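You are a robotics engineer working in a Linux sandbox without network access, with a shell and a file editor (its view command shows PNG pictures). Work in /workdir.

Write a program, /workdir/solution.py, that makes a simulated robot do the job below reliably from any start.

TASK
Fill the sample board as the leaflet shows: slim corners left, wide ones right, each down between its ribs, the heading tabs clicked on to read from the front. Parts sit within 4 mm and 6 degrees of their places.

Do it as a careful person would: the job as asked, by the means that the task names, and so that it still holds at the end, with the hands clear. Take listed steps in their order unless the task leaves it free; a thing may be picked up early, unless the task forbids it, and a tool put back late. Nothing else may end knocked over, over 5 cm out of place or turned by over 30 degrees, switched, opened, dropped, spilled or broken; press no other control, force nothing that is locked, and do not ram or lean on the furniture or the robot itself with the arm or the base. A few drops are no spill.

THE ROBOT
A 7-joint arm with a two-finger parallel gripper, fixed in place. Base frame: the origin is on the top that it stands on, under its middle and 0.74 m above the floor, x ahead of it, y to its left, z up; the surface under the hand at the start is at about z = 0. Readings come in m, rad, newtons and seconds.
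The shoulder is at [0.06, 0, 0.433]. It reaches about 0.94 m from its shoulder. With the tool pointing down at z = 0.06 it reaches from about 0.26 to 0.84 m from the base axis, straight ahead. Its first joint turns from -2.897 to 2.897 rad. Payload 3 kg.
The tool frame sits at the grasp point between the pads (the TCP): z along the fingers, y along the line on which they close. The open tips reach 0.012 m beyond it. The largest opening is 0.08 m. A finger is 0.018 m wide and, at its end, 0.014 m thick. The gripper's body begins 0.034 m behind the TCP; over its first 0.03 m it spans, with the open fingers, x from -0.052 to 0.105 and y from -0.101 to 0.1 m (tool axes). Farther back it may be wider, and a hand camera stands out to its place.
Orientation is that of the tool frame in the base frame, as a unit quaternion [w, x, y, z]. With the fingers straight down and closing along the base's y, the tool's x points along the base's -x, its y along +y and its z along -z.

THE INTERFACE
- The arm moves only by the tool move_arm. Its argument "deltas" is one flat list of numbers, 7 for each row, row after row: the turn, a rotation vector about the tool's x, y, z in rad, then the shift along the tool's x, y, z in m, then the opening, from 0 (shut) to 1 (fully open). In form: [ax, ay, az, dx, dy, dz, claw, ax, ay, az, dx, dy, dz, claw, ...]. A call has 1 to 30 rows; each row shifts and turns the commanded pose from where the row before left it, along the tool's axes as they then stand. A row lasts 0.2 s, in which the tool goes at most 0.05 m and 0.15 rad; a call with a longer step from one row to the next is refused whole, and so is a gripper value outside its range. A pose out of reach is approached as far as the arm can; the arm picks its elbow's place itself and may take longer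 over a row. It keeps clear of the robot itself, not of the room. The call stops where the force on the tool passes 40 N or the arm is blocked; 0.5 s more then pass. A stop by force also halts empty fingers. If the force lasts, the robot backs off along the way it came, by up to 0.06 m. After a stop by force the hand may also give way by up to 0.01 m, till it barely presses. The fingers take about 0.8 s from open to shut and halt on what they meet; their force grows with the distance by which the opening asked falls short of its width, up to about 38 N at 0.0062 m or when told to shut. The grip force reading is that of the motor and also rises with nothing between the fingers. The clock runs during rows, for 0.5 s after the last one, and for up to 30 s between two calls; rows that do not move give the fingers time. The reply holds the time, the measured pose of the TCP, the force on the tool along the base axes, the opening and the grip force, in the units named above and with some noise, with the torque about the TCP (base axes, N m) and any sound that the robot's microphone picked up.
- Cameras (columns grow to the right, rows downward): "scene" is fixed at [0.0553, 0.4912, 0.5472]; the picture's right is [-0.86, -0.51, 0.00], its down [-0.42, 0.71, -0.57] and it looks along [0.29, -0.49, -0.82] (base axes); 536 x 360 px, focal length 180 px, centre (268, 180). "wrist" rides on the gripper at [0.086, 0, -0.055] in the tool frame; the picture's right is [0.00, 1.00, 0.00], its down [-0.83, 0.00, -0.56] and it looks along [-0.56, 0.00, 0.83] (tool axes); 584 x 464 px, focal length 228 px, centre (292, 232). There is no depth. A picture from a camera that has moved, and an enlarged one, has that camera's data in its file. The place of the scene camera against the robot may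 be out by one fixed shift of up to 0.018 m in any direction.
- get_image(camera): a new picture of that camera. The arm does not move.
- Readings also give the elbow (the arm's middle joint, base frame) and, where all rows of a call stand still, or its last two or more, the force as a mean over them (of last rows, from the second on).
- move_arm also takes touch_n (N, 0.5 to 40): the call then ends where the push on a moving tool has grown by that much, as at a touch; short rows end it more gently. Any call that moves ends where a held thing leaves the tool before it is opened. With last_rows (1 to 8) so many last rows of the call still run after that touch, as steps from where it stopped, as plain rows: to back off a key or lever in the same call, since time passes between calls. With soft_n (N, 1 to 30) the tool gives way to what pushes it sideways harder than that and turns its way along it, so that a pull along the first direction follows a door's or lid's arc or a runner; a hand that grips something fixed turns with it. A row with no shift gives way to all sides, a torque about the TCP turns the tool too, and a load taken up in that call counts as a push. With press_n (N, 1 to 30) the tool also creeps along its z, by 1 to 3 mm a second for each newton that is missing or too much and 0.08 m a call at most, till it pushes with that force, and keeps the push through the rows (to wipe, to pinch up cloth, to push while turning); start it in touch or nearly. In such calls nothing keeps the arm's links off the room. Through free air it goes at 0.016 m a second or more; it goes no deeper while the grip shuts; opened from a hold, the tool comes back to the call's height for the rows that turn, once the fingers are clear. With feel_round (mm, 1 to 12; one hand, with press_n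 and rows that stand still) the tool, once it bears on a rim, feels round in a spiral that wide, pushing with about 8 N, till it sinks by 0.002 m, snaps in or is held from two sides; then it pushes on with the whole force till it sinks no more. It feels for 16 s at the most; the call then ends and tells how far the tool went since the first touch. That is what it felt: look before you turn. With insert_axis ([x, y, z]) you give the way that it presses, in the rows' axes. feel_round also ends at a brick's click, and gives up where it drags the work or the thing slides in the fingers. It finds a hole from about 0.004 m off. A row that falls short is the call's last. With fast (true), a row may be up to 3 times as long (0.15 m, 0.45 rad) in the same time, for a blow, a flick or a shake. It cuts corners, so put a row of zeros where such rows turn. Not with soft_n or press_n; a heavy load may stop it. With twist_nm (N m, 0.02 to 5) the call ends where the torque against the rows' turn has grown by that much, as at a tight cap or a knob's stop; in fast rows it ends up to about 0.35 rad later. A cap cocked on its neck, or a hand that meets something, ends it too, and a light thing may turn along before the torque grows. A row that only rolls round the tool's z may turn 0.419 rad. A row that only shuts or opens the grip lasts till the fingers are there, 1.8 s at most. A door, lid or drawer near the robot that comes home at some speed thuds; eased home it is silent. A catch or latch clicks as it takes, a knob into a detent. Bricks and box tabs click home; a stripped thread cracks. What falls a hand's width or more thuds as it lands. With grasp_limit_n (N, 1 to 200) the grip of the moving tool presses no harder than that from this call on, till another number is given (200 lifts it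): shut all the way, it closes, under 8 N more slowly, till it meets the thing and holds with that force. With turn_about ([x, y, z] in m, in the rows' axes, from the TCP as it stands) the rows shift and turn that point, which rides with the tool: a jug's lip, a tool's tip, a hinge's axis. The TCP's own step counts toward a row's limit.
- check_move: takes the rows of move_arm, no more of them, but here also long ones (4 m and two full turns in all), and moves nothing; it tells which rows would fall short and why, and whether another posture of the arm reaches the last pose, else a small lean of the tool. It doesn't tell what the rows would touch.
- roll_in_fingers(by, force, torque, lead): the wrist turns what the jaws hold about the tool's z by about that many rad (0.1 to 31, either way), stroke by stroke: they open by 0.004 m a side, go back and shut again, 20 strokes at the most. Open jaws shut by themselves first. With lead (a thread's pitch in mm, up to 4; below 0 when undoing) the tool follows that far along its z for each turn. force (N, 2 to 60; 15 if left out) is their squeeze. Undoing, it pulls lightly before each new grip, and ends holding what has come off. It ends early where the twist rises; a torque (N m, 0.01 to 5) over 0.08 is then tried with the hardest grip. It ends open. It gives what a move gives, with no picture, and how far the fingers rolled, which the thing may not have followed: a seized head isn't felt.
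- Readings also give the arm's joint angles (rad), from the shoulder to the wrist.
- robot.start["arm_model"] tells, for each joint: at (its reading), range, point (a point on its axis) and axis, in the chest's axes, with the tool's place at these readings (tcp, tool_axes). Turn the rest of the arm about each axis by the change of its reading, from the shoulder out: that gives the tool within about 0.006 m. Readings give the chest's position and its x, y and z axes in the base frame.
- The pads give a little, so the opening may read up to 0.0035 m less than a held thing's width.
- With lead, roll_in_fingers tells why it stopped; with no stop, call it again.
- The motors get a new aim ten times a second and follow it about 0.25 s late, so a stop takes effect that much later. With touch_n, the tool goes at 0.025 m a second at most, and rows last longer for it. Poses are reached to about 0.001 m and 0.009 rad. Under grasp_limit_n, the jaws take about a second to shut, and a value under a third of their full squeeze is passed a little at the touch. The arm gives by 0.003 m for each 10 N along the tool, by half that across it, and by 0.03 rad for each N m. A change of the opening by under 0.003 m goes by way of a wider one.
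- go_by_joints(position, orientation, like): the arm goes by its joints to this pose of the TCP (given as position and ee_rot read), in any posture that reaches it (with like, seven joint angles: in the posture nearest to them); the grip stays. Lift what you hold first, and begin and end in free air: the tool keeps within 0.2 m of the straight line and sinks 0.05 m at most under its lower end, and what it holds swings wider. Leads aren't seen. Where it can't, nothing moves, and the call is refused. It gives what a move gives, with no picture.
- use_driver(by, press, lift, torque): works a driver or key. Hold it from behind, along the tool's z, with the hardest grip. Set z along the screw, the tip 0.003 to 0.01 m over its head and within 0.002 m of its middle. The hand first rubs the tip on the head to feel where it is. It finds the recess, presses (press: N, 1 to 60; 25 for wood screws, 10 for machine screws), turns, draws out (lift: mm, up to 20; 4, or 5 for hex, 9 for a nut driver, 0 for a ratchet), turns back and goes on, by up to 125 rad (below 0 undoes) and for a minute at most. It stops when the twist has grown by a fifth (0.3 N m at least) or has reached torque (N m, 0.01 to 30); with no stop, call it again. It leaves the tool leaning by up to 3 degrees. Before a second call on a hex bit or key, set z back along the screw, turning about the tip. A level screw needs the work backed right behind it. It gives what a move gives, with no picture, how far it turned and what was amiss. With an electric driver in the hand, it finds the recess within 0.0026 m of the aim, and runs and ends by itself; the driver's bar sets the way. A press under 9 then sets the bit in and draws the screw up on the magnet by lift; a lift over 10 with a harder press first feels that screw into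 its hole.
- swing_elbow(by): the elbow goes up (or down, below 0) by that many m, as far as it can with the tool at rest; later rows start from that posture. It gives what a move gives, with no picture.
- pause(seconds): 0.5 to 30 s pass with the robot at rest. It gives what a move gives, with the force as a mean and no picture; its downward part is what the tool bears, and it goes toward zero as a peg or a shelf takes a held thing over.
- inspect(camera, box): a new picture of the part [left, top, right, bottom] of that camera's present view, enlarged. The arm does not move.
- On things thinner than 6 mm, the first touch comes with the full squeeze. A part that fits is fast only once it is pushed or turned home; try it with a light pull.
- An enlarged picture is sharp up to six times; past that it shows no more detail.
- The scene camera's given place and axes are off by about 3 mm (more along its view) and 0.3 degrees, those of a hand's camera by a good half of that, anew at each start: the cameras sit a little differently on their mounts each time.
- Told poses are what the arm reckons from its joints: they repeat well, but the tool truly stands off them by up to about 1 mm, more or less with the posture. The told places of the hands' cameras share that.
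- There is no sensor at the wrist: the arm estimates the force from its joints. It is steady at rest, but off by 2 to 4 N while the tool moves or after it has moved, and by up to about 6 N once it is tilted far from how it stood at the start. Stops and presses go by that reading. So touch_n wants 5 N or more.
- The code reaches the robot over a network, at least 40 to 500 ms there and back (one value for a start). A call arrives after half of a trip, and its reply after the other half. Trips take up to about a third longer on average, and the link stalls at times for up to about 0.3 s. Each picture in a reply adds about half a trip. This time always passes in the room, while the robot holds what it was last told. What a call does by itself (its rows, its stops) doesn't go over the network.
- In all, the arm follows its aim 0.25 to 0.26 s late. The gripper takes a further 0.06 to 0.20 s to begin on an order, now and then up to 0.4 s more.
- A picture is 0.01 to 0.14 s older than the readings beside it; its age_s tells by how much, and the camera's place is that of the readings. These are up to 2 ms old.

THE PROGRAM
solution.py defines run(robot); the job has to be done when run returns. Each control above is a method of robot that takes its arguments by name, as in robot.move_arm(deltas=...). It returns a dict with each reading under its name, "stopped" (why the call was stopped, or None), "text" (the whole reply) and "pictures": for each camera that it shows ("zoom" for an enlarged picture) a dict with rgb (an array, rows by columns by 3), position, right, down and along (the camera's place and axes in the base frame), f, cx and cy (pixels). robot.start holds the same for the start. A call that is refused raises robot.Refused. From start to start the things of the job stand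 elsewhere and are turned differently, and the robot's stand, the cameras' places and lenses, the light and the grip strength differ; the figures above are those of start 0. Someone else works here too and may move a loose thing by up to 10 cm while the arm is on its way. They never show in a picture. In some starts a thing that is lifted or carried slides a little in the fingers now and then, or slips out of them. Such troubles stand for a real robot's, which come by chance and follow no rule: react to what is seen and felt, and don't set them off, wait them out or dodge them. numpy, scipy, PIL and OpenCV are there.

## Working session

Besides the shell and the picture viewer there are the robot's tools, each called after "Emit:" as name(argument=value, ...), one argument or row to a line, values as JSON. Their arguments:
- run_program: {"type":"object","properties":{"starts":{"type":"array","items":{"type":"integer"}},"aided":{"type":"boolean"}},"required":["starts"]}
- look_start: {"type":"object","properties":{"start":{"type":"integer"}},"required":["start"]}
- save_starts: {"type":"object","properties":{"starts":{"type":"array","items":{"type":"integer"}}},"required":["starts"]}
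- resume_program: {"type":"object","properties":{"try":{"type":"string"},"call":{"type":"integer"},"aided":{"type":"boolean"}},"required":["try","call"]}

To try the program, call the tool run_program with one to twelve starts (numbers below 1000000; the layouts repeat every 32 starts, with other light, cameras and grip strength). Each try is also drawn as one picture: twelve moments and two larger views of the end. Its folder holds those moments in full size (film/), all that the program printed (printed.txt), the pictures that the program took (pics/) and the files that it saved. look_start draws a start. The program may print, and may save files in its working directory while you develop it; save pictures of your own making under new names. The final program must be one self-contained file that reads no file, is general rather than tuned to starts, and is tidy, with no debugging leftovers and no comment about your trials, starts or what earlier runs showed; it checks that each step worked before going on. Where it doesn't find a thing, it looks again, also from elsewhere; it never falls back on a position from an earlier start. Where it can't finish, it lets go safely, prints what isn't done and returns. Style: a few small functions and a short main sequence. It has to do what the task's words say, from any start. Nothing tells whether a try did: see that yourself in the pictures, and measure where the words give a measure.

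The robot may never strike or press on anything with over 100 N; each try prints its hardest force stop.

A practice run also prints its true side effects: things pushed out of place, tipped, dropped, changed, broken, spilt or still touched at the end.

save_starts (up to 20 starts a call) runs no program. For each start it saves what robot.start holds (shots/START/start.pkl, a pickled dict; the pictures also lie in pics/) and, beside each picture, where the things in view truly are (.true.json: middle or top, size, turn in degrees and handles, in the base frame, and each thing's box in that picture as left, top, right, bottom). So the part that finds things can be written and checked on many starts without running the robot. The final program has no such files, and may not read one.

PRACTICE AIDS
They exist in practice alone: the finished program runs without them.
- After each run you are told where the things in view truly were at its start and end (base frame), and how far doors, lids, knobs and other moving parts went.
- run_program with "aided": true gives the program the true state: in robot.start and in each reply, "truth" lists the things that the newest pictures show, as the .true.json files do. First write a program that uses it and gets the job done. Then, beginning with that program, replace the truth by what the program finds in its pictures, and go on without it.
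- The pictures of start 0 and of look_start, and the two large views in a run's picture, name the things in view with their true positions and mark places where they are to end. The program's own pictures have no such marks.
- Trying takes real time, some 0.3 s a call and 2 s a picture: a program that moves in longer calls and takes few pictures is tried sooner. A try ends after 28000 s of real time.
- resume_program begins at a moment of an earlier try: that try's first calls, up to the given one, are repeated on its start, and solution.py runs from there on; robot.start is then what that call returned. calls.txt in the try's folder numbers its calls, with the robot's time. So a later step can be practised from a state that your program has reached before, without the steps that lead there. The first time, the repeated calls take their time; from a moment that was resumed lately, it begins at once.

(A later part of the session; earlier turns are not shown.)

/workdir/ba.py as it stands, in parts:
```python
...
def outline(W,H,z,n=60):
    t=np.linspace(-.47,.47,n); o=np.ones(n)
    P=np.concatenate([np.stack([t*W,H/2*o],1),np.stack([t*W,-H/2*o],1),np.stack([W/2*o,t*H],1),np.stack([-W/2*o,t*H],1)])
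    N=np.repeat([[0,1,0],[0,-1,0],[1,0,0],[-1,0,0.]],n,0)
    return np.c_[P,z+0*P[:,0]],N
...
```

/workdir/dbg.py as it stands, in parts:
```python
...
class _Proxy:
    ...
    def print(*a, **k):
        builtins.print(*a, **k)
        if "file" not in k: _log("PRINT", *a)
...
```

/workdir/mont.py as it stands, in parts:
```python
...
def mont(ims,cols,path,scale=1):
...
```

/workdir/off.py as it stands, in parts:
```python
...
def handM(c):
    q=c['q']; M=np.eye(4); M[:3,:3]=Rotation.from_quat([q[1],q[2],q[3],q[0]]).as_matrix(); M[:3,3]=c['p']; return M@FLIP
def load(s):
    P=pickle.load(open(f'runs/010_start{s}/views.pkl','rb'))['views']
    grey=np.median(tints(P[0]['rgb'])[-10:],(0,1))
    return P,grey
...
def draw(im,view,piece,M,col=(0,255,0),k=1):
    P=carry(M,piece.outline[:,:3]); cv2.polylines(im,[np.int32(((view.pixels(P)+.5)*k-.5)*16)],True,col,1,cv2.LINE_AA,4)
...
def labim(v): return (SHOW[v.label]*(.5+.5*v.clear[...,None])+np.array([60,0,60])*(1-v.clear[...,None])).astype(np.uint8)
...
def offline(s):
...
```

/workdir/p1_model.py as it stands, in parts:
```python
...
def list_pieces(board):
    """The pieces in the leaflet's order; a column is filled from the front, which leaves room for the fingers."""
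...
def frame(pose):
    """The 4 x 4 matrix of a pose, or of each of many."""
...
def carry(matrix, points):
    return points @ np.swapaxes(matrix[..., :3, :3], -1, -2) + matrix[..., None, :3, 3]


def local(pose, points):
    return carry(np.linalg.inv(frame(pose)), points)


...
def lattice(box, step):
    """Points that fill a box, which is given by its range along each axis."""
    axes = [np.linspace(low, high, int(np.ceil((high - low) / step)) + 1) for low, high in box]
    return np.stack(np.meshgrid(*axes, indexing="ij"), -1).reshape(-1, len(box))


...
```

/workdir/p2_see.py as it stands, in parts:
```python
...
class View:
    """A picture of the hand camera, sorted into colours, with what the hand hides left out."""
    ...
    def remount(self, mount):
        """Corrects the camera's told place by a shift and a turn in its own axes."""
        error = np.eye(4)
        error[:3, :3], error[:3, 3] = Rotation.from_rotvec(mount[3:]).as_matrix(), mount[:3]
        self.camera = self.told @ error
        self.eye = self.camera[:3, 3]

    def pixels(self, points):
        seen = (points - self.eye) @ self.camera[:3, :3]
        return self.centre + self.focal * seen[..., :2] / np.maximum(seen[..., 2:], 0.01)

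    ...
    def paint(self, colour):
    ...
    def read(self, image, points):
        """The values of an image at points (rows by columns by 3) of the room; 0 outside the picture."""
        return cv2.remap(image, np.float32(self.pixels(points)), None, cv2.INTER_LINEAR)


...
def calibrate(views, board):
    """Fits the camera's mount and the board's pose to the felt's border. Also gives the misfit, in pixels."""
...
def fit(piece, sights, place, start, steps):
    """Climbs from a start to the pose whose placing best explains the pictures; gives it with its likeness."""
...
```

View /workdir/runs/012_start5/film.png

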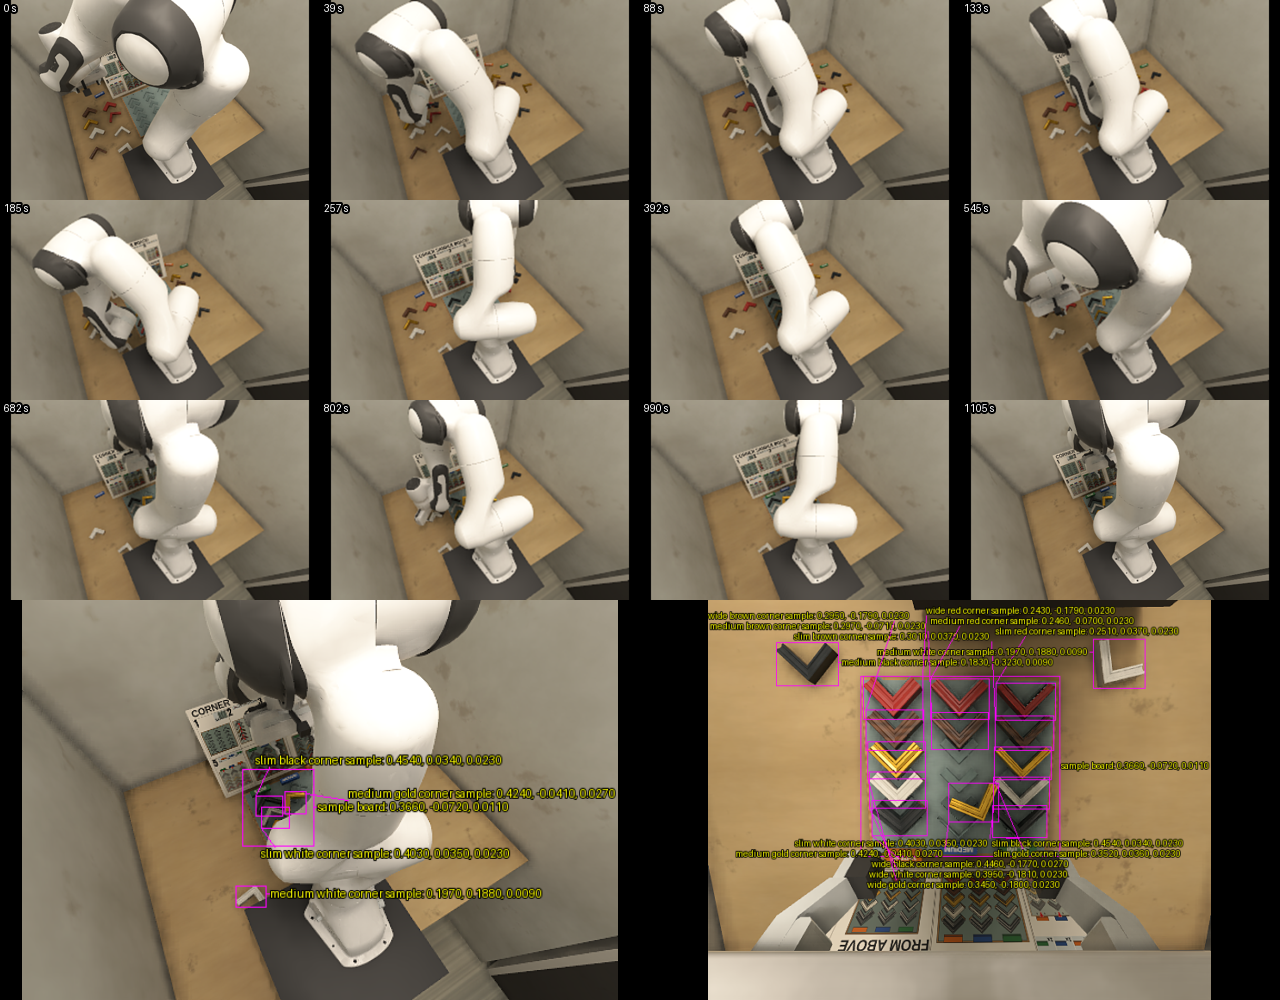

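```bash
cd /workdir && cat > ov.py <<'E'
from off import *
import sys
def getrec(run):
    D=pickle.load(open(glob.glob(f'runs/{run}*/rec.pkl')[0],'rb'))
    looks={r['pic']:r for r in D['rec'] if r['kind']=='look'}; fits={r['pic']:r for r in D['rec'] if r['kind']=='refit'}
    return D,looks,fits,{p.name:p for p in list_pieces(D['board'])}
def mkview(D,L): return View(L['picture'],L['hand'],L['width'],D['grey'],D['mount'])
def crop(D,L,F,p,k=3,half=80,lab=False):
    v=mkview(D,L); im=labim(v) if lab else L['picture']['rgb']
    im=cv2.resize(im,None,fx=k,fy=k,interpolation=cv2.INTER_CUBIC)
    if F['true'] is not None:
        T=F['true'].copy(); T[4]=0; T[2]-=.0005; draw(im,v,p,frame(T),(0,255,0),k)
    draw(im,v,p,F['M'],(255,0,255),k)
    c=np.int32(v.pixels(carry(F['M'],np.array([[.028,.028,.01]] if not p.text else [[0,0,.01]])))[0]*k); h=half*k
    im=cv2.copyMakeBorder(im,h,h,h,h,cv2.BORDER_CONSTANT)
    return im[c[1]:c[1]+2*h,c[0]:c[0]+2*h]
if __name__=='__main__':
    D,looks,fits,P=getrec(sys.argv[1]); lab='l' in sys.argv
    ims=[crop(D,looks[i],fits[i],P[fits[i]['piece']],2,100,lab) for i in map(int,[a for a in sys.argv[2:] if a!='l'])]
    mont(ims,3,'v/ov.png',1)
E
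python ov.py 012 60 61 62 124 125 126; cat mont.py
```

```text
import sys,pickle,cv2,numpy as np
def mont(ims,cols,path,scale=1):
    ims=list(ims)
    h=max(i.shape[0] for i in ims); w=max(i.shape[1] for i in ims)
    ims=[np.pad(i,((0,h-i.shape[0]),(0,w-i.shape[1]),(0,0))) for i in ims]
    while len(ims)%cols: ims.append(np.zeros_like(ims[0]))
    M=np.vstack([np.hstack(ims[r:r+cols]) for r in range(0,len(ims),cols)])
    if scale!=1: M=cv2.resize(M,None,fx=scale,fy=scale,interpolation=cv2.INTER_AREA if scale<1 else cv2.INTER_CUBIC)
    cv2.imwrite(path,np.ascontiguousarray(M[...,::-1]))
```

View /workdir/v/ov.png

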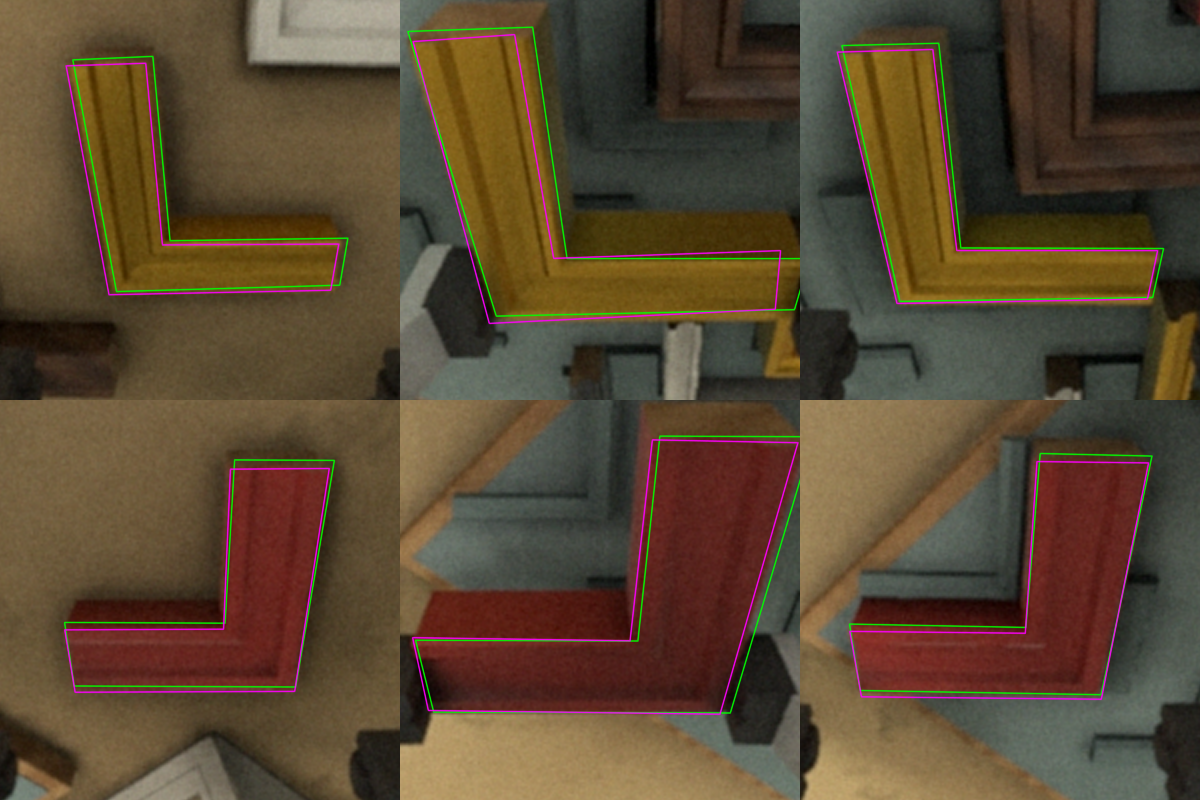

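```bash
cd /workdir && L=runs/012_start5/log.txt; awk -F'[][]' '$2>=24 && $2<=37' $L | cut -c1-200; echo; awk -F'[][]' '$2>=355 && $2<=360' $L | cut -c1-200; echo;  awk -F'[][]' '$2>=700' $L | grep -v "move_arm\|check:" | grep -v FOUND | cut -c1-200; grep -n "press_n" $L | cut -c1-420
```

```text
[24] CHOOSE slim red corner at (453.4 193.1 0.0 156.1° 0.0°) grasp (33.0 4.2 20.1 -90.0° 17.2°) w 0.066 to goal
[25]   move_arm 22  [420.4, 202.8, 63.5] w80.0 F [-3.0, 1.0, 1.0] q4 2.40  
[26] refit slim red corner pic 9 score 0.96 moved (1.0 0.5 0.0 0.0° 0.0°) err (1.6 -0.3 -0.5 0.1° 0.0°) true-goal None
[27]   move_arm 2 {'touch_n': 7} [422.7, 202.9, 19.7] w80.0 F [-3.0, -1.0, -0.0] q4 2.34  
[28]   move_arm 1  [422.7, 202.9, 19.8] w65.2 F [-3.0, -1.0, 0.0] q4 2.34  
[29]   move_arm 3  [422.6, 202.8, 62.3] w65.2 F [-3.0, 0.0, -0.0] q4 2.40  
[30]   move_arm 10  [252.9, 57.1, 62.9] w65.2 F [-3.0, 1.0, 1.0] q4 2.98  
[31] refit slim red corner pic 10 score 0.99 moved (1.5 -1.3 -1.5 0.3° -2.6°) err (3.5 0.3 -2.0 0.4° 1.3°) true-goal (-1.8 -1.1 29.5 -0.1° 1.0°)
[32]   move_arm 2  [252.8, 58.6, 50.2] w65.2 F [-2.0, -0.0, 0.0] q4 2.96  
[33]   move_arm 5 {'touch_n': 6} [252.1, 59.1, 37.9] w65.2 F [-2.0, 1.0, 2.0] q4 2.93 stopped in row 5: the force on the tool changed by as much as was asked; the commanded pose now lies on the row's 
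[34]   move_arm 1  [252.1, 59.1, 37.8] w79.0 F [-2.0, 2.0, 2.0] q4 2.93  
[35]   move_arm 2  [251.7, 58.6, 62.7] w79.0 F [-3.0, 0.0, -0.0] q4 2.99  
[36] refit slim red corner pic 11 score 0.96 moved (2.0 -0.5 -0.5 0.0° 0.0°) err (1.8 -0.4 -1.0 0.1° 0.0°) true-goal (0.2 -0.1 0.5 -0.1° 0.0°)

[355]   move_arm 2 {'touch_n': 7} [345.5, -54.9, 37.1] w79.2 F [-3.0, -2.0, -0.0] q4 2.75  
[356]   move_arm 1  [345.5, -55.0, 37.2] w65.2 F [-2.0, 1.0, 3.0] q4 2.75  
[357]   move_arm 2  [344.8, -55.5, 61.7] w65.2 F [-1.0, 2.0, -1.0] q4 2.79  
[358]   move_arm 9  [404.3, -65.9, 94.2] w0.0 F [-2.0, -0.0, -0.0] q4 2.70 stopped in row 8: the held thing left the tool; the commanded pose is now the measured one 
[358] PRINT Trying again: the arm did not arrive (stopped in row 8: the held thing left the tool; the commanded pose is now the measured one).
[359]   move_arm 1  [404.7, -66.2, 94.6] w0.0 F [-3.0, -0.0, 0.0] q4 2.70  
[360]   move_arm 16  [352.7, 207.0, 260.7] w0.0 F [-4.0, 1.0, 0.0] q4 2.55  

[712] CHOOSE wide white corner at (440.8 106.0 0.0 98.5° 0.0°) grasp (36.0 11.0 15.0 -14.3° 0.0°) w 0.022 to (450.0 175.0 0.0 134.1° 0.0°)
[714] refit wide white corner pic 154 score 0.67 moved (0.7 1.0 0.0 0.0° 0.0°) err (1.7 -0.3 -0.5 0.5° 0.0°) true-goal None
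[719] refit wide white corner pic 155 score 0.86 moved (2.5 -0.5 0.3 -1.4° 2.3°) err (1.4 -0.3 1.4 -1.2° 2.3°) true-goal None
[724] refit wide white corner pic 156 score 0.83 moved (0.7 0.5 0.0 0.6° 0.0°) err (0.6 0.5 -0.5 -0.4° 0.0°) true-goal None
[726] CHOOSE wide white corner at (450.8 175.5 0.0 134.6° 0.0°) grasp (33.0 11.0 18.0 -90.0° 0.0°) w 0.066 to goal
[728] refit wide white corner pic 157 score 0.93 moved (1.0 -0.8 0.0 0.3° 0.0°) err (1.6 -0.3 -0.5 -0.1° 0.0°) true-goal None
[733] refit wide white corner pic 158 score 0.93 moved (-1.8 0.0 1.2 1.4° 1.1°) err (-1.2 1.1 0.9 1.3° 1.1°) true-goal (-1.8 -0.7 26.5 -0.1° 0.0°)
[738] refit wide white corner pic 159 score 0.92 moved (0.7 0.0 1.7 -0.9° 0.0°) err (1.5 -0.3 1.3 -0.8° 0.0°) true-goal (-0.8 0.3 0.5 -0.1° 0.0°)
[740] CHOOSE wide black corner at (485.2 -465.6 0.0 128.9° 0.0°) grasp (33.0 11.0 18.0 -90.0° 0.0°) w 0.066 to goal
[742] refit wide black corner pic 160 score 0.77 moved (0.5 1.0 0.0 1.4° 0.0°) err (0.7 0.1 -0.5 0.3° 0.0°) true-goal None
[747] refit wide black corner pic 161 score 0.90 moved (2.5 0.0 -3.5 4.6° -5.2°) err (5.2 4.6 -2.3 4.6° 4.3°) true-goal (-0.5 -0.9 27.5 -0.1° 1.0°)
[752] refit wide black corner pic 162 score 0.71 moved (-2.5 -2.5 5.8 -4.0° 0.0°) err (1.1 0.5 0.3 0.0° 0.0°) true-goal (-3.6 -3.0 5.5 -4.1° 0.0°)
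[754] CHOOSE wide black corner at (476.1 -185.2 19.8 130.0° 0.0°) grasp (33.0 11.0 18.0 -90.0° 0.0°) w 0.066 to goal
[756] refit wide black corner pic 163 score 0.78 moved (0.0 0.8 -1.3 1.1° 0.0°) err (1.1 1.3 -1.0 1.2° 0.0°) true-goal (-3.6 -3.0 5.5 -4.1° 0.0°)
[761] refit wide black corner pic 164 score 0.89 moved (2.8 -1.5 -2.2 4.3° -6.3°) err (7.5 4.0 -2.4 4.3° 6.3°) true-goal (-2.5 -1.9 29.5 -0.1° 0.0°)
[766] refit wide black corner pic 165 score 0.71 moved (12.3 10.5 -8.0 4.6° 0.0°) err (13.7 6.4 -12.5 4.6° -11.0°) true-goal (-1.5 4.1 4.5 -0.1° 11.0°)
[766] PRINT Trying again: there is no way to take the wide black corner to its place.
[779] CHOOSE wide black corner at (480.1 -177.2 14.0 135.8° 0.0°) grasp (33.0 11.0 18.0 -90.0° 0.0°) w 0.066 to goal
[781] refit wide black corner pic 171 score 0.61 moved (4.8 6.3 -3.2 4.0° 0.0°) err (7.7 7.6 -7.7 5.8° -11.0°) true-goal (-1.5 4.1 4.5 -0.1° 11.0°)
[781] PRINT Trying again: there is no way to take the wide black corner to its place.
[794] CHOOSE wide black corner at (479.8 -176.4 14.0 136.4° 0.0°) grasp (33.0 11.0 18.0 -90.0° 0.0°) w 0.066 to goal
[796] refit wide black corner pic 177 score 0.71 moved (10.5 3.8 -9.0 1.1° 0.0°) err (13.2 5.8 -13.5 3.5° -11.0°) true-goal (-1.5 4.1 4.5 -0.1° 11.0°)
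[798] CHOOSE slim tab at (572.1 -444.5 0.0 -3.0° 0.0°) grasp (0.0 0.0 15.0 0.0° 0.0°) w 0.068 to goal
[800] refit slim tab pic 178 score 0.94 moved (1.5 -0.7 0.0 0.0° 0.0°) err (1.6 -0.2 -0.5 -0.0° 0.0°) true-goal None
[805] refit slim tab pic 179 score 0.96 moved (-1.0 3.5 -4.0 -0.3° -14.0°) err (5.6 2.6 -2.9 0.5° 13.9°) true-goal (-1.0 2.1 28.5 -1.1° 0.0°)
[811] refit slim tab pic 180 score 0.94 moved (-1.8 -0.3 1.7 -0.3° 0.0°) err (0.2 -1.4 1.2 -0.2° 0.0°) true-goal (-2.0 1.1 0.5 -0.1° 0.0°)
[820] CHOOSE medium tab at (624.3 211.8 0.0 8.0° 0.0°) grasp (0.0 0.0 15.0 -90.0° 0.0°) w 0.02 to (525.0 200.0 0.0 -0.9° 0.0°)
[822] refit medium tab pic 181 score 0.97 moved (0.0 -2.0 0.0 -0.3° 0.0°) err (1.3 -3.2 -0.5 -0.3° 0.0°) true-goal None
[827] refit medium tab pic 182 score 0.83 moved (2.0 -4.3 -6.2 6.9° -4.6°) err (1.9 -8.5 -6.7 6.7° 3.3°) true-goal None
[832] refit medium tab pic 183 score 0.97 moved (-1.8 5.0 0.0 -6.9° 0.0°) err (0.2 -2.0 -0.5 0.2° 0.0°) true-goal None
[834] CHOOSE medium tab at (523.2 205.0 0.0 -7.8° 0.0°) grasp (0.0 0.0 15.0 0.0° 0.0°) w 0.068 to goal
[836] refit medium tab pic 184 score 0.95 moved (1.5 1.0 0.0 0.0° 0.0°) err (1.8 -1.0 -0.5 0.2° 0.0°) true-goal None
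[841] refit medium tab pic 185 score 0.98 moved (3.5 0.3 -3.5 0.0° 0.6°) err (4.5 -0.2 -2.3 0.1° 0.6°) true-goal (-0.2 0.1 26.5 -0.1° 0.0°)
[847] refit medium tab pic 186 score 0.98 moved (-0.5 -0.3 0.5 0.0° 0.0°) err (1.7 -0.4 -0.0 0.1° 0.0°) true-goal (-2.2 0.1 0.5 -0.1° 0.0°)
[857] CHOOSE wide tab at (644.8 -346.4 0.0 147.8° 0.0°) grasp (0.0 22.0 15.0 -90.0° 0.0°) w 0.02 to (450.0 -325.0 0.0 -0.9° 0.0°)
[859] refit wide tab pic 187 score 0.85 moved (-1.0 0.0 0.0 1.7° 0.0°) err (0.8 -0.4 -0.5 0.5° 0.0°) true-goal None
[865] refit wide tab pic 188 score 0.72 moved (0.2 -8.5 -10.5 0.3° -6.0°) err (-0.1 -11.5 -7.6 -0.7° 5.9°) true-goal None
[870] refit wide tab pic 189 score 0.91 moved (0.7 8.5 0.0 -0.6° 0.0°) err (-0.2 -1.5 -0.5 -0.5° 0.0°) true-goal None
[872] CHOOSE wide tab at (450.8 -316.5 0.0 -1.5° 0.0°) grasp (0.0 0.0 15.0 0.0° 0.0°) w 0.068 to goal
[874] refit wide tab pic 190 score 0.97 moved (1.0 0.7 0.0 0.3° 0.0°) err (0.8 -0.8 -0.5 -0.2° 0.0°) true-goal None
[879] refit wide tab pic 191 score 0.98 moved (-6.0 -1.8 1.0 -2.3° -15.2°) err (-0.3 -3.1 1.5 -2.4° 14.8°) true-goal (-1.4 1.1 28.5 -0.1° 0.0°)
[885] refit wide tab pic 192 score 0.73 moved (31.0 -2.3 -17.2 0.9° 0.0°) err (20.4 -8.4 -19.8 0.9° -28.0°) true-goal (10.6 6.1 2.5 -0.1° 28.0°)
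[885] PRINT Trying again: there is no way to take the wide tab to its place.
[898] CHOOSE wide tab at (519.1 -175.5 14.0 -0.9° 0.0°) grasp (0.0 0.0 15.0 0.0° 0.0°) w 0.068 to goal
[900] refit wide tab pic 198 score 0.68 moved (11.2 -1.5 -12.5 -0.3° 0.0°) err (14.3 -0.0 -15.0 -0.1° -28.0°) true-goal (10.6 6.1 2.5 -0.1° 28.0°)
[900] PRINT Trying again: there is no way to take the wide tab to its place.
[913] CHOOSE wide tab at (518.3 -175.8 14.0 -1.1° 0.0°) grasp (0.0 0.0 15.0 0.0° 0.0°) w 0.068 to goal
[915] refit wide tab pic 204 score 0.67 moved (13.0 -1.3 -13.5 0.0° 0.0°) err (15.3 -0.0 -16.0 -0.1° -28.0°) true-goal (10.6 6.1 2.5 -0.1° 28.0°)
[925] PRINT Not done: medium gold corner, medium white corner, medium black corner, wide black corner, wide tab
[925] cpu 130.84335679199998
582:[808]   move_arm 10 {'press_n': 25, 'feel_round': 3} [511.0, 32.8, 29.6] w67.4 F [-3.0, 1.0, 1.0] q4 2.25 stopped in row 10: it sank and bears again, or is held from two sides; the commanded pose is now the measured one the tool went since the first touch: [0.0007, 0.0035, -0.0074] heard: snap
609:[844]   move_arm 10 {'press_n': 25, 'feel_round': 3} [506.6, -75.2, 30.1] w67.4 F [-2.0, 1.0, 2.0] q4 2.39 stopped in row 10: it sank and bears again, or is held from two sides; the commanded pose is now the measured one the tool went since the first touch: [0.0026, 0.0, -0.0074] heard: snap
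637:[882]   move_arm 10 {'press_n': 25, 'feel_round': 3} [513.9, -176.1, 35.6] w67.6 F [-5.0, -1.0, 8.0] q4 2.29  the tool went since the first touch: [0.0024, 0.0054, -0.0001]
```

```bash
cd /workdir && L=runs/012_start5/log.txt; grep FOUND $L | sed -n '2p;$p' | cut -c1-1000; grep "touch_n': 6" $L | cut -c1-150 | awk '{print $1,$6,$7,$8,$11,$12,$13}' | head -60 | paste - - ; grep check: $L | cut -c1-170 | sort -k2 | awk '{$1="";print}' | cut -c1-60| uniq -c | sort -rn | head -5
```

```text
[369] FOUND slim red corner:(0.7 -0.2 0.0 0.0° 0.0°); slim brown corner:(0.3 0.8 0.0 0.6° 0.0°); slim gold corner:(-0.4 0.1 0.0 0.0° 0.0°); slim white corner:(-1.1 0.4 0.0 -0.6° 0.0°); slim black corner:(0.9 -0.1 0.0 0.3° 0.0°); medium red corner:(-1.3 0.2 0.0 0.6° 0.0°); medium brown corner:(-0.2 0.7 0.0 0.3° 0.0°); medium gold corner:(454.6 -30.4 14.0 156.4° 0.0°); medium white corner:(221.8 170.3 0.0 101.7° 0.0°); medium black corner:(213.9 -322.9 0.0 135.8° 0.0°); wide red corner:(541.6 183.8 0.0 136.1° 0.0°); wide brown corner:(560.9 307.0 0.0 134.1° 0.0°); wide gold corner:(542.1 -314.0 0.0 139.8° 0.0°); wide white corner:(401.4 305.6 0.0 132.6° 0.0°); wide black corner:(485.7 -465.3 0.0 129.5° 0.0°); slim tab:(572.6 -444.7 0.0 -3.9° 0.0°); medium tab:(624.3 211.5 0.0 8.3° 0.0°); wide tab:(645.7 -346.4 0.0 148.4° 0.0°)
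[925] FOUND slim red corner:(0.2 -0.2 0.0 -0.6° 0.0°); slim brown corner:(-0.5 0.8 0.0 0.3° 0.0°); slim gold corner:(-1.2 0.9 0.0 0.3° 0.0°); slim white corner:(-1.6 0.1 0.0 -0.6° 0.0°); slim black corner:(0.2 -1.6 0.0 -1.1° 0.0°); medium red corner:(-2.0 0.4 0.0 0.0° 0.0°); medium brown corner:(-0.7 0.7 0.0 0.3° 0.0°); medium gold corner:(453.9 -29.7 14.0 156.7° 0.0°); medium white corner:(222.3 171.3 0.0 102.8° 0.0°); medium black corner:(214.2 -322.9 0.0 135.8° 0.0°); wide red corner:(-0.5 -0.5 0.0 -0.3° 0.0°); wide brown corner:(-0.2 -1.3 0.0 -1.4° 0.0°); wide gold corner:(-1.1 0.2 0.0 -0.3° 0.0°); wide white corner:(-2.1 0.2 0.0 0.3° 0.0°); wide black corner:(1.0 5.5 0.0 1.5° 0.0°); slim tab:(-0.9 -0.7 0.0 -0.2° 0.0°); medium tab:(-1.4 0.3 0.0 -0.8° 0.0°); wide tab:(13.9 7.3 0.0 -0.5° 0.0°)
[33] [252.1, 59.1, 37.9] [-2.0, 1.0, 2.0]	[47] [297.0, 16.7, 37.2] [-2.0, 1.0, -1.0]
[61] [302.7, 58.0, 34.3] [-1.0, -0.0, 0.0]	[75] [297.8, 56.7, 36.7] [-1.0, 1.0, 1.0]
[89] [302.8, 56.8, 34.3] [1.0, 1.0, 2.0]	[103] [350.4, 54.1, 37.9] [-3.0, 1.0, 5.0]
[117] [350.0, 55.4, 35.9] [-1.0, 0.0, 0.0]	[131] [350.1, 54.4, 36.9] [-1.0, -1.0, -0.0]
[145] [353.5, 56.2, 42.0] [1.0, -2.0, 2.0]	[159] [400.3, 55.3, 36.6] [-1.0, -0.0, 1.0]
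[173] [400.0, 55.4, 36.1] [-3.0, -0.0, 5.0]	[187] [401.5, 54.7, 36.1] [-1.0, 0.0, 3.0]
[201] [402.7, 55.3, 36.4] [-1.0, 0.0, 0.0]	[215] [453.0, 54.2, 36.9] [-2.0, -0.0, 1.0]
[235] [249.5, -51.2, 33.8] [-2.0, 0.0, 2.0]	[249] [297.1, -52.6, 36.7] [-2.0, -1.0, 0.0]
[263] [298.6, -53.6, 35.7] [-1.0, 1.0, 2.0]	[277] [345.6, -54.6, 37.4] [-1.0, -1.0, 2.0]
[291] [347.0, -53.6, 35.2] [-3.0, 0.0, 1.0]	[305] [347.2, -53.9, 35.8] [-3.0, 1.0, 0.0]
[319] [346.1, -55.2, 35.8] [-2.0, -0.0, 0.0]	[333] [346.6, -55.3, 35.7] [-3.0, -0.0, 0.0]
[347] [345.0, -54.3, 35.4] [-2.0, -1.0, 1.0]	[593] [245.4, -194.5, 35.9] [-2.0, 1.0, 1.0]
[607] [293.9, -163.3, 37.1] [-2.0, -0.0, -0.0]	[639] [342.6, -163.0, 36.4] [-2.0, 0.0, 4.0]
[653] [341.0, -164.7, 36.1] [-3.0, 0.0, 2.0]	[667] [341.3, -163.9, 36.1] [-2.0, 1.0, 0.0]
[681] [348.5, -161.8, 41.6] [-2.0, 0.0, 1.0]	[721] [414.8, 194.0, 14.8] [-0.0, -0.0, -1.0]
[735] [398.9, -166.0, 36.3] [-4.0, 0.0, -0.0]	[749] [445.9, -166.7, 37.3] [-3.0, 0.0, 4.0]
[763] [445.7, -165.1, 35.7] [-2.0, 0.0, 0.0]	[807] [510.1, 29.3, 37.1] [-3.0, 1.0, 2.0]
[829] [523.0, 203.9, 14.3] [-2.0, 1.0, 1.0]	[843] [503.8, -75.2, 37.6] [-2.0, -1.0, 1.0]
[867] [450.4, -294.2, 15.7] [-3.0, 1.0, 1.0]	[881] [511.3, -181.6, 36.1] [-3.0, 0.0, 1.0]
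      1  check: would fall short: row 6, 7, 8 (row 6: joint 5 at its
```

```bash
cd /workdir && cat > t3.py <<'E'
from ov import *
D,looks,fits,P=getrec('012')
last=None
for i,L in looks.items():
    for t in L['truth']:
        if t['name']=='sample board':
            c=(t['centre'],t['yaw'])
            if c!=last: print(i,t); last=c
print([t for t in looks[186]['truth'] if 'tab' in t['name']])
ims=[crop(D,looks[i],fits[i],P[fits[i]['piece']],2,100) for i in (178,179,180,34,165,192)]
mont(ims,3,'v/ov.png',1)
E
python t3.py
```

```text
1 {'name': 'sample board', 'centre': [0.367, -0.073, 0.011], 'size': [0.336, 0.317, 0.022], 'yaw': -91.0, 'tilt': 0, 'foot_top_z': [0.0, 0.022]}
35 {'name': 'sample board', 'centre': [0.366, -0.072, 0.011], 'size': [0.336, 0.317, 0.022], 'yaw': -91.0, 'tilt': 0, 'foot_top_z': [0.0, 0.022]}
[{'name': 'green heading tab', 'centre': [0.507, 0.033, 0.021], 'size': [0.068, 0.02, 0.013], 'yaw': -91.0, 'tilt': 0, 'foot_top_z': [0.014, 0.027]}, {'name': 'blue heading tab', 'centre': [0.505, -0.075, 0.021], 'size': [0.068, 0.02, 0.013], 'yaw': -91.0, 'tilt': 0, 'foot_top_z': [0.014, 0.027]}]
```

View /workdir/v/ov.png

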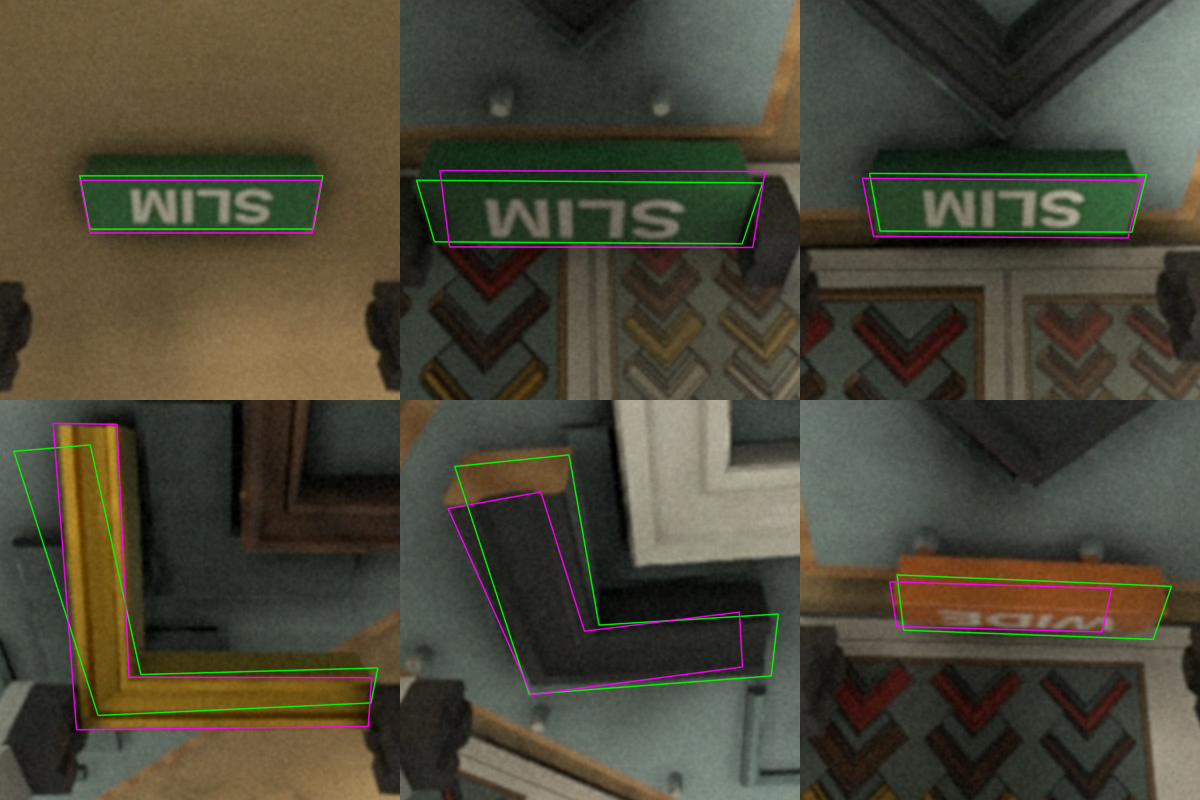

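```bash
cd /workdir
cat > t3.py <<'E'
from ov import *
D,looks,fits,P=getrec('012')
V={i:mkview(D,L) for i,L in looks.items() if i<35}
for i in V:
    if i>8: pass
b=D['board']
def stats(m):
    out=[]
    for i,F in fits.items():
        if F['held'] or F['true'] is None or abs(F['true'][4])>.01 or 'tab' in F['piece']: continue
        if i not in V: V[i]=mkview(D,looks[i])
        v=V[i]; v.remount(m); p=P[F['piece']]; T=F['true'].copy(); T[2]-=.0005
        e,s=fit(p,[(v,v.paint(p.colour))],frame,T,(.001,.001,0,.02,0))
        d=(e-T)[:3]@looks[i]['hand'][:3,:3]; out.append((p.colour,p.width,*d[:2]*1e3,np.degrees(e[3]-T[3]),round(np.sign(local(T,looks[i]['hand'][None,:3,3])[0]@[1,-1,0]))))
    A=np.array([o[2:] for o in out])
    for sg in (1,-1): print('  side',sg,(A[:,3]==sg).sum(),A[A[:,3]==sg].mean(0).round(2),A[A[:,3]==sg].std(0).round(2))
    for c in ('red','brown','gold','white','black'): print('  ',c,np.mean([o[2:5] for o in out if o[0]==c and o[5]==1],0).round(2))
for ids in ([1,2,3,4],[1,2,3,4,11,14,17,26]):
    m,bb,e=calibrate([V[i] for i in ids],b); print(ids,(m*1e3).round(1),(bb*1e3).round(1),e); stats(m)
mont([np.hstack([looks[i]['picture']['rgb'],labim(V[i])]) for i in (11,26)],1,'v/a.png')
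E
python t3.py
```

```text
[1, 2, 3, 4] [ 0.3  2.  -1.8  1.8  2.2 -0. ] [367.  -72.8   0.  -16.5   0. ] 0.08262793613306046
  side 1 58 [ 0.99 -1.19 -0.06  1.  ] [0.53 0.7  0.65 0.  ]
  side -1 4 [ 1.63 -0.2   0.36 -1.  ] [0.73 0.41 0.42 0.  ]
   red [ 0.69 -1.25  0.14]
   brown [ 1.13 -1.18 -0.32]
   gold [ 0.92 -1.21  0.06]
   white [ 1.05 -1.43 -0.35]
   black [ 1.28 -0.38  0.29]
[1, 2, 3, 4, 11, 14, 17, 26] [ 1.4  1.6 -2.2  0.7 -0.1  0.1] [367.2 -72.9   0.  -17.5   0. ] 0.12337936673777727
  side 1 58 [ 0.65 -0.43 -0.11  1.  ] [0.51 0.63 0.55 0.  ]
  side -1 4 [ 1.33  0.73  0.36 -1.  ] [0.74 0.32 0.42 0.  ]
   red [ 0.51 -0.55  0.07]
   brown [0.92 0.19 0.25]
   gold [ 0.54 -0.56 -0.1 ]
   white [ 0.7  -0.78 -0.51]
   black [0.82 0.32 0.17]
```

View /workdir/v/a.png

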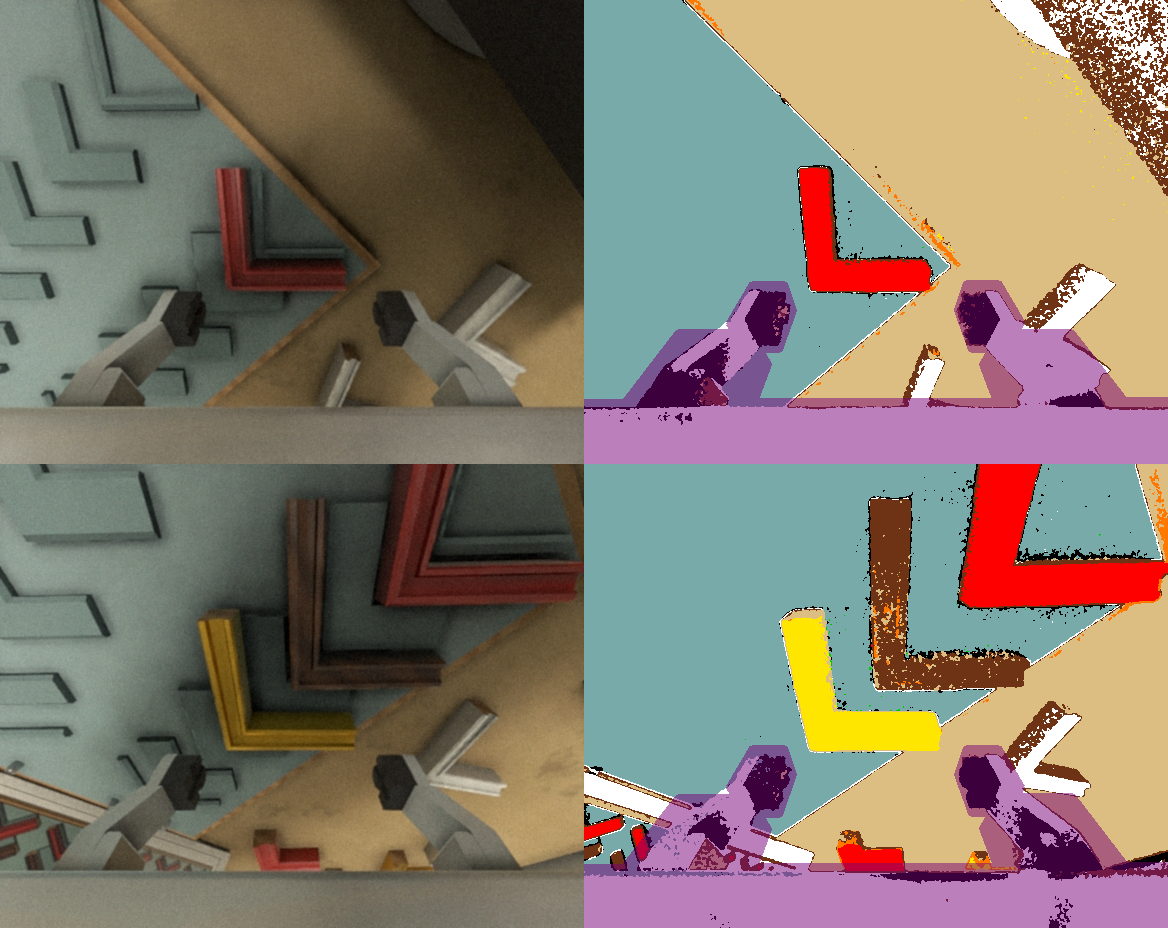

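```bash
cd /workdir && cat > t3.py <<'E'
from ov import *
D,looks,fits,P=getrec('012')
def letters(text,shape):
    im=np.zeros((60,400),np.uint8); cv2.putText(im,text,(10,50),cv2.FONT_HERSHEY_SIMPLEX,1.5,255,7)
    x,y,w,h=cv2.boundingRect(im); return cv2.resize(im[y:y+h,x:x+w],shape,interpolation=cv2.INTER_AREA)
ims=[]
for i in (178,184,190):
    F=fits[i]; p=P[F['piece']]
    row=[]
    for j in (i,7 if i!=184 else 6):
        v=mkview(D,looks[j]); pts=lattice(((-.01,.01),(-.034,.034),(.013,.013)),.00025).reshape(81,273,3)[::-1,::-1]
        M=F['M'] if j==i or i==178 else fits[{184:181,190:187}[i]]['M']
        row.append(v.read(looks[j]['picture']['rgb'],carry(M,pts)))
    t=letters(p.text,(273,81)); row.append(np.dstack([t]*3)); ims+=row
mont(ims,3,'v/a.png',1.5); print(cv2.__version__)
E
python t3.py
```

```text
4.12.0
```

View /workdir/v/a.png

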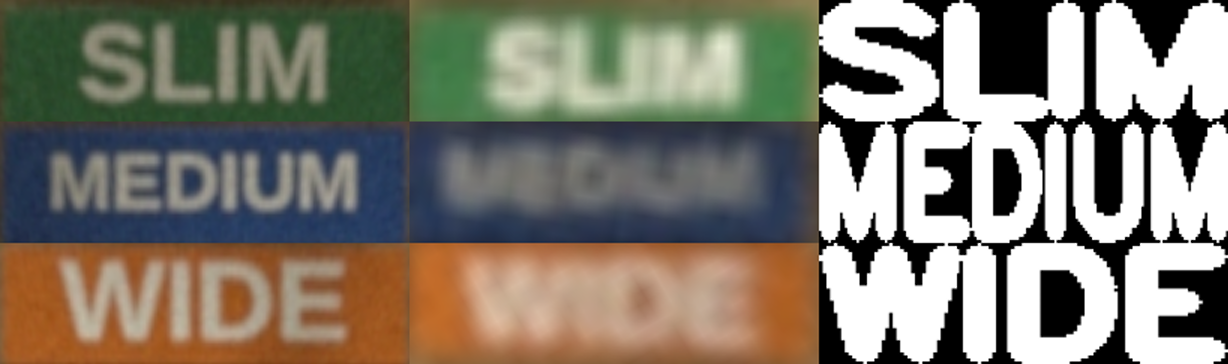

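```bash
cd /workdir && cat > t3.py <<'E'
from ov import *
SIZE={'SLIM':(82,26),'MEDIUM':(102,20),'WIDE':(94,27)}
def letters(text,th):
    im=np.zeros((120,800),np.uint8); cv2.putText(im,text,(20,100),cv2.FONT_HERSHEY_SIMPLEX,3,255,th)
    x,y,w,h=cv2.boundingRect(im); return cv2.GaussianBlur(np.float32(cv2.resize(im[y:y+h,x:x+w],SIZE[text],interpolation=cv2.INTER_AREA)),(0,0),1.2)
def rd(v,p,M):
    pts=lattice(((-.0095,.0095),(-.029,.029),(.013,.013)),.0005001).reshape(39,117,3)[::-1,::-1]
    pa=v.read(v.tint[...,2].copy(),carry(M,pts))
    return [np.round([cv2.matchTemplate(np.ascontiguousarray(q),letters(p.text,th),cv2.TM_CCOEFF_NORMED).max() for q in (pa,pa[::-1,::-1])],2) for th in (9,12)],carry(M,pts)
D,looks,fits,P=getrec('012')
for i in (178,180,181,183,184,186,187,189,190,192):
    F=fits[i]; p=P[F['piece']]; print(i,p.text,rd(mkview(D,looks[i]),p,F['M'])[0])
ims=[]
for s in (1,7,10,17,18,24,27,30):
    job=offline(s); Pp,grey=load(s); V=[View(c,handM(c),.08,grey,job.mount) for c in Pp]
    for p in job.pieces[-3:]:
        k=min(range(len(V)),key=lambda k:np.linalg.norm(V[k].eye-p.pose[:3])+9*(V[k].read(V[k].clear,carry(frame(p.pose),p.outline[:,:3])[None]).min()<1))
        r,pts=rd(V[k],p,frame(p.pose)); print(s,p.text,r); ims.append(V[k].read(Pp[k]['rgb'],pts))
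mont(ims,6,'v/a.png',1.5)
E
python t3.py
```

```text
178 SLIM [array([0.85, 0.22], dtype=float32), array([0.89, 0.24], dtype=float32)]
180 SLIM [array([0.75, 0.17], dtype=float32), array([0.8 , 0.19], dtype=float32)]
181 MEDIUM [array([0.57, 0.14], dtype=float32), array([0.62, 0.16], dtype=float32)]
183 MEDIUM [array([0.58, 0.13], dtype=float32), array([0.63, 0.15], dtype=float32)]
184 MEDIUM [array([0.7 , 0.17], dtype=float32), array([0.75, 0.19], dtype=float32)]
186 MEDIUM [array([0.49, 0.09], dtype=float32), array([0.55, 0.11], dtype=float32)]
187 WIDE [array([0.7 , 0.19], dtype=float32), array([0.74, 0.21], dtype=float32)]
189 WIDE [array([0.62, 0.17], dtype=float32), array([0.65, 0.19], dtype=float32)]
190 WIDE [array([0.77, 0.28], dtype=float32), array([0.8, 0.3], dtype=float32)]
192 WIDE [array([0.12, 0.03], dtype=float32), array([0.15, 0.03], dtype=float32)]
1 SLIM [array([0.61, 0.15], dtype=float32), array([0.66, 0.18], dtype=float32)]
1 MEDIUM [array([0.09, 0.04], dtype=float32), array([0.13, 0.05], dtype=float32)]
1 WIDE [array([0.5 , 0.17], dtype=float32), array([0.55, 0.2 ], dtype=float32)]
7 SLIM [array([0.67, 0.12], dtype=float32), array([0.72, 0.15], dtype=float32)]
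7 MEDIUM [array([0.35, 0.09], dtype=float32), array([0.41, 0.11], dtype=float32)]
7 WIDE [array([0.56, 0.16], dtype=float32), array([0.61, 0.19], dtype=float32)]
10 SLIM [array([0.15, 0.65], dtype=float32), array([0.19, 0.71], dtype=float32)]
10 MEDIUM [array([0.32, 0.11], dtype=float32), array([0.37, 0.13], dtype=float32)]
10 WIDE [array([0.59, 0.17], dtype=float32), array([0.63, 0.2 ], dtype=float32)]
17 SLIM [array([0.11, 0.72], dtype=float32), array([0.13, 0.77], dtype=float32)]
17 MEDIUM [array([0.4, 0.1], dtype=float32), array([0.46, 0.12], dtype=float32)]
17 WIDE [array([0.57, 0.17], dtype=float32), array([0.61, 0.21], dtype=float32)]
18 SLIM [array([0.71, 0.13], dtype=float32), array([0.76, 0.16], dtype=float32)]
18 MEDIUM [array([0.13, 0.42], dtype=float32), array([0.15, 0.47], dtype=float32)]
18 WIDE [array([0.66, 0.19], dtype=float32), array([0.7 , 0.22], dtype=float32)]
24 SLIM [array([0.61, 0.16], dtype=float32), array([0.67, 0.2 ], dtype=float32)]
24 MEDIUM [array([0.09, 0.31], dtype=float32), array([0.11, 0.36], dtype=float32)]
24 WIDE [array([0.54, 0.15], dtype=float32), array([0.59, 0.18], dtype=float32)]
27 SLIM [array([0.14, 0.64], dtype=float32), array([0.18, 0.69], dtype=float32)]
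27 MEDIUM [array([0.3 , 0.08], dtype=float32), array([0.36, 0.09], dtype=float32)]
27 WIDE [array([0.56, 0.15], dtype=float32), array([0.6 , 0.18], dtype=float32)]
30 SLIM [array([0.14, 0.58], dtype=float32), array([0.17, 0.64], dtype=float32)]
30 MEDIUM [array([0.08, 0.27], dtype=float32), array([0.1 , 0.32], dtype=float32)]
30 WIDE [array([0.47, 0.14], dtype=float32), array([0.52, 0.17], dtype=float32)]
```

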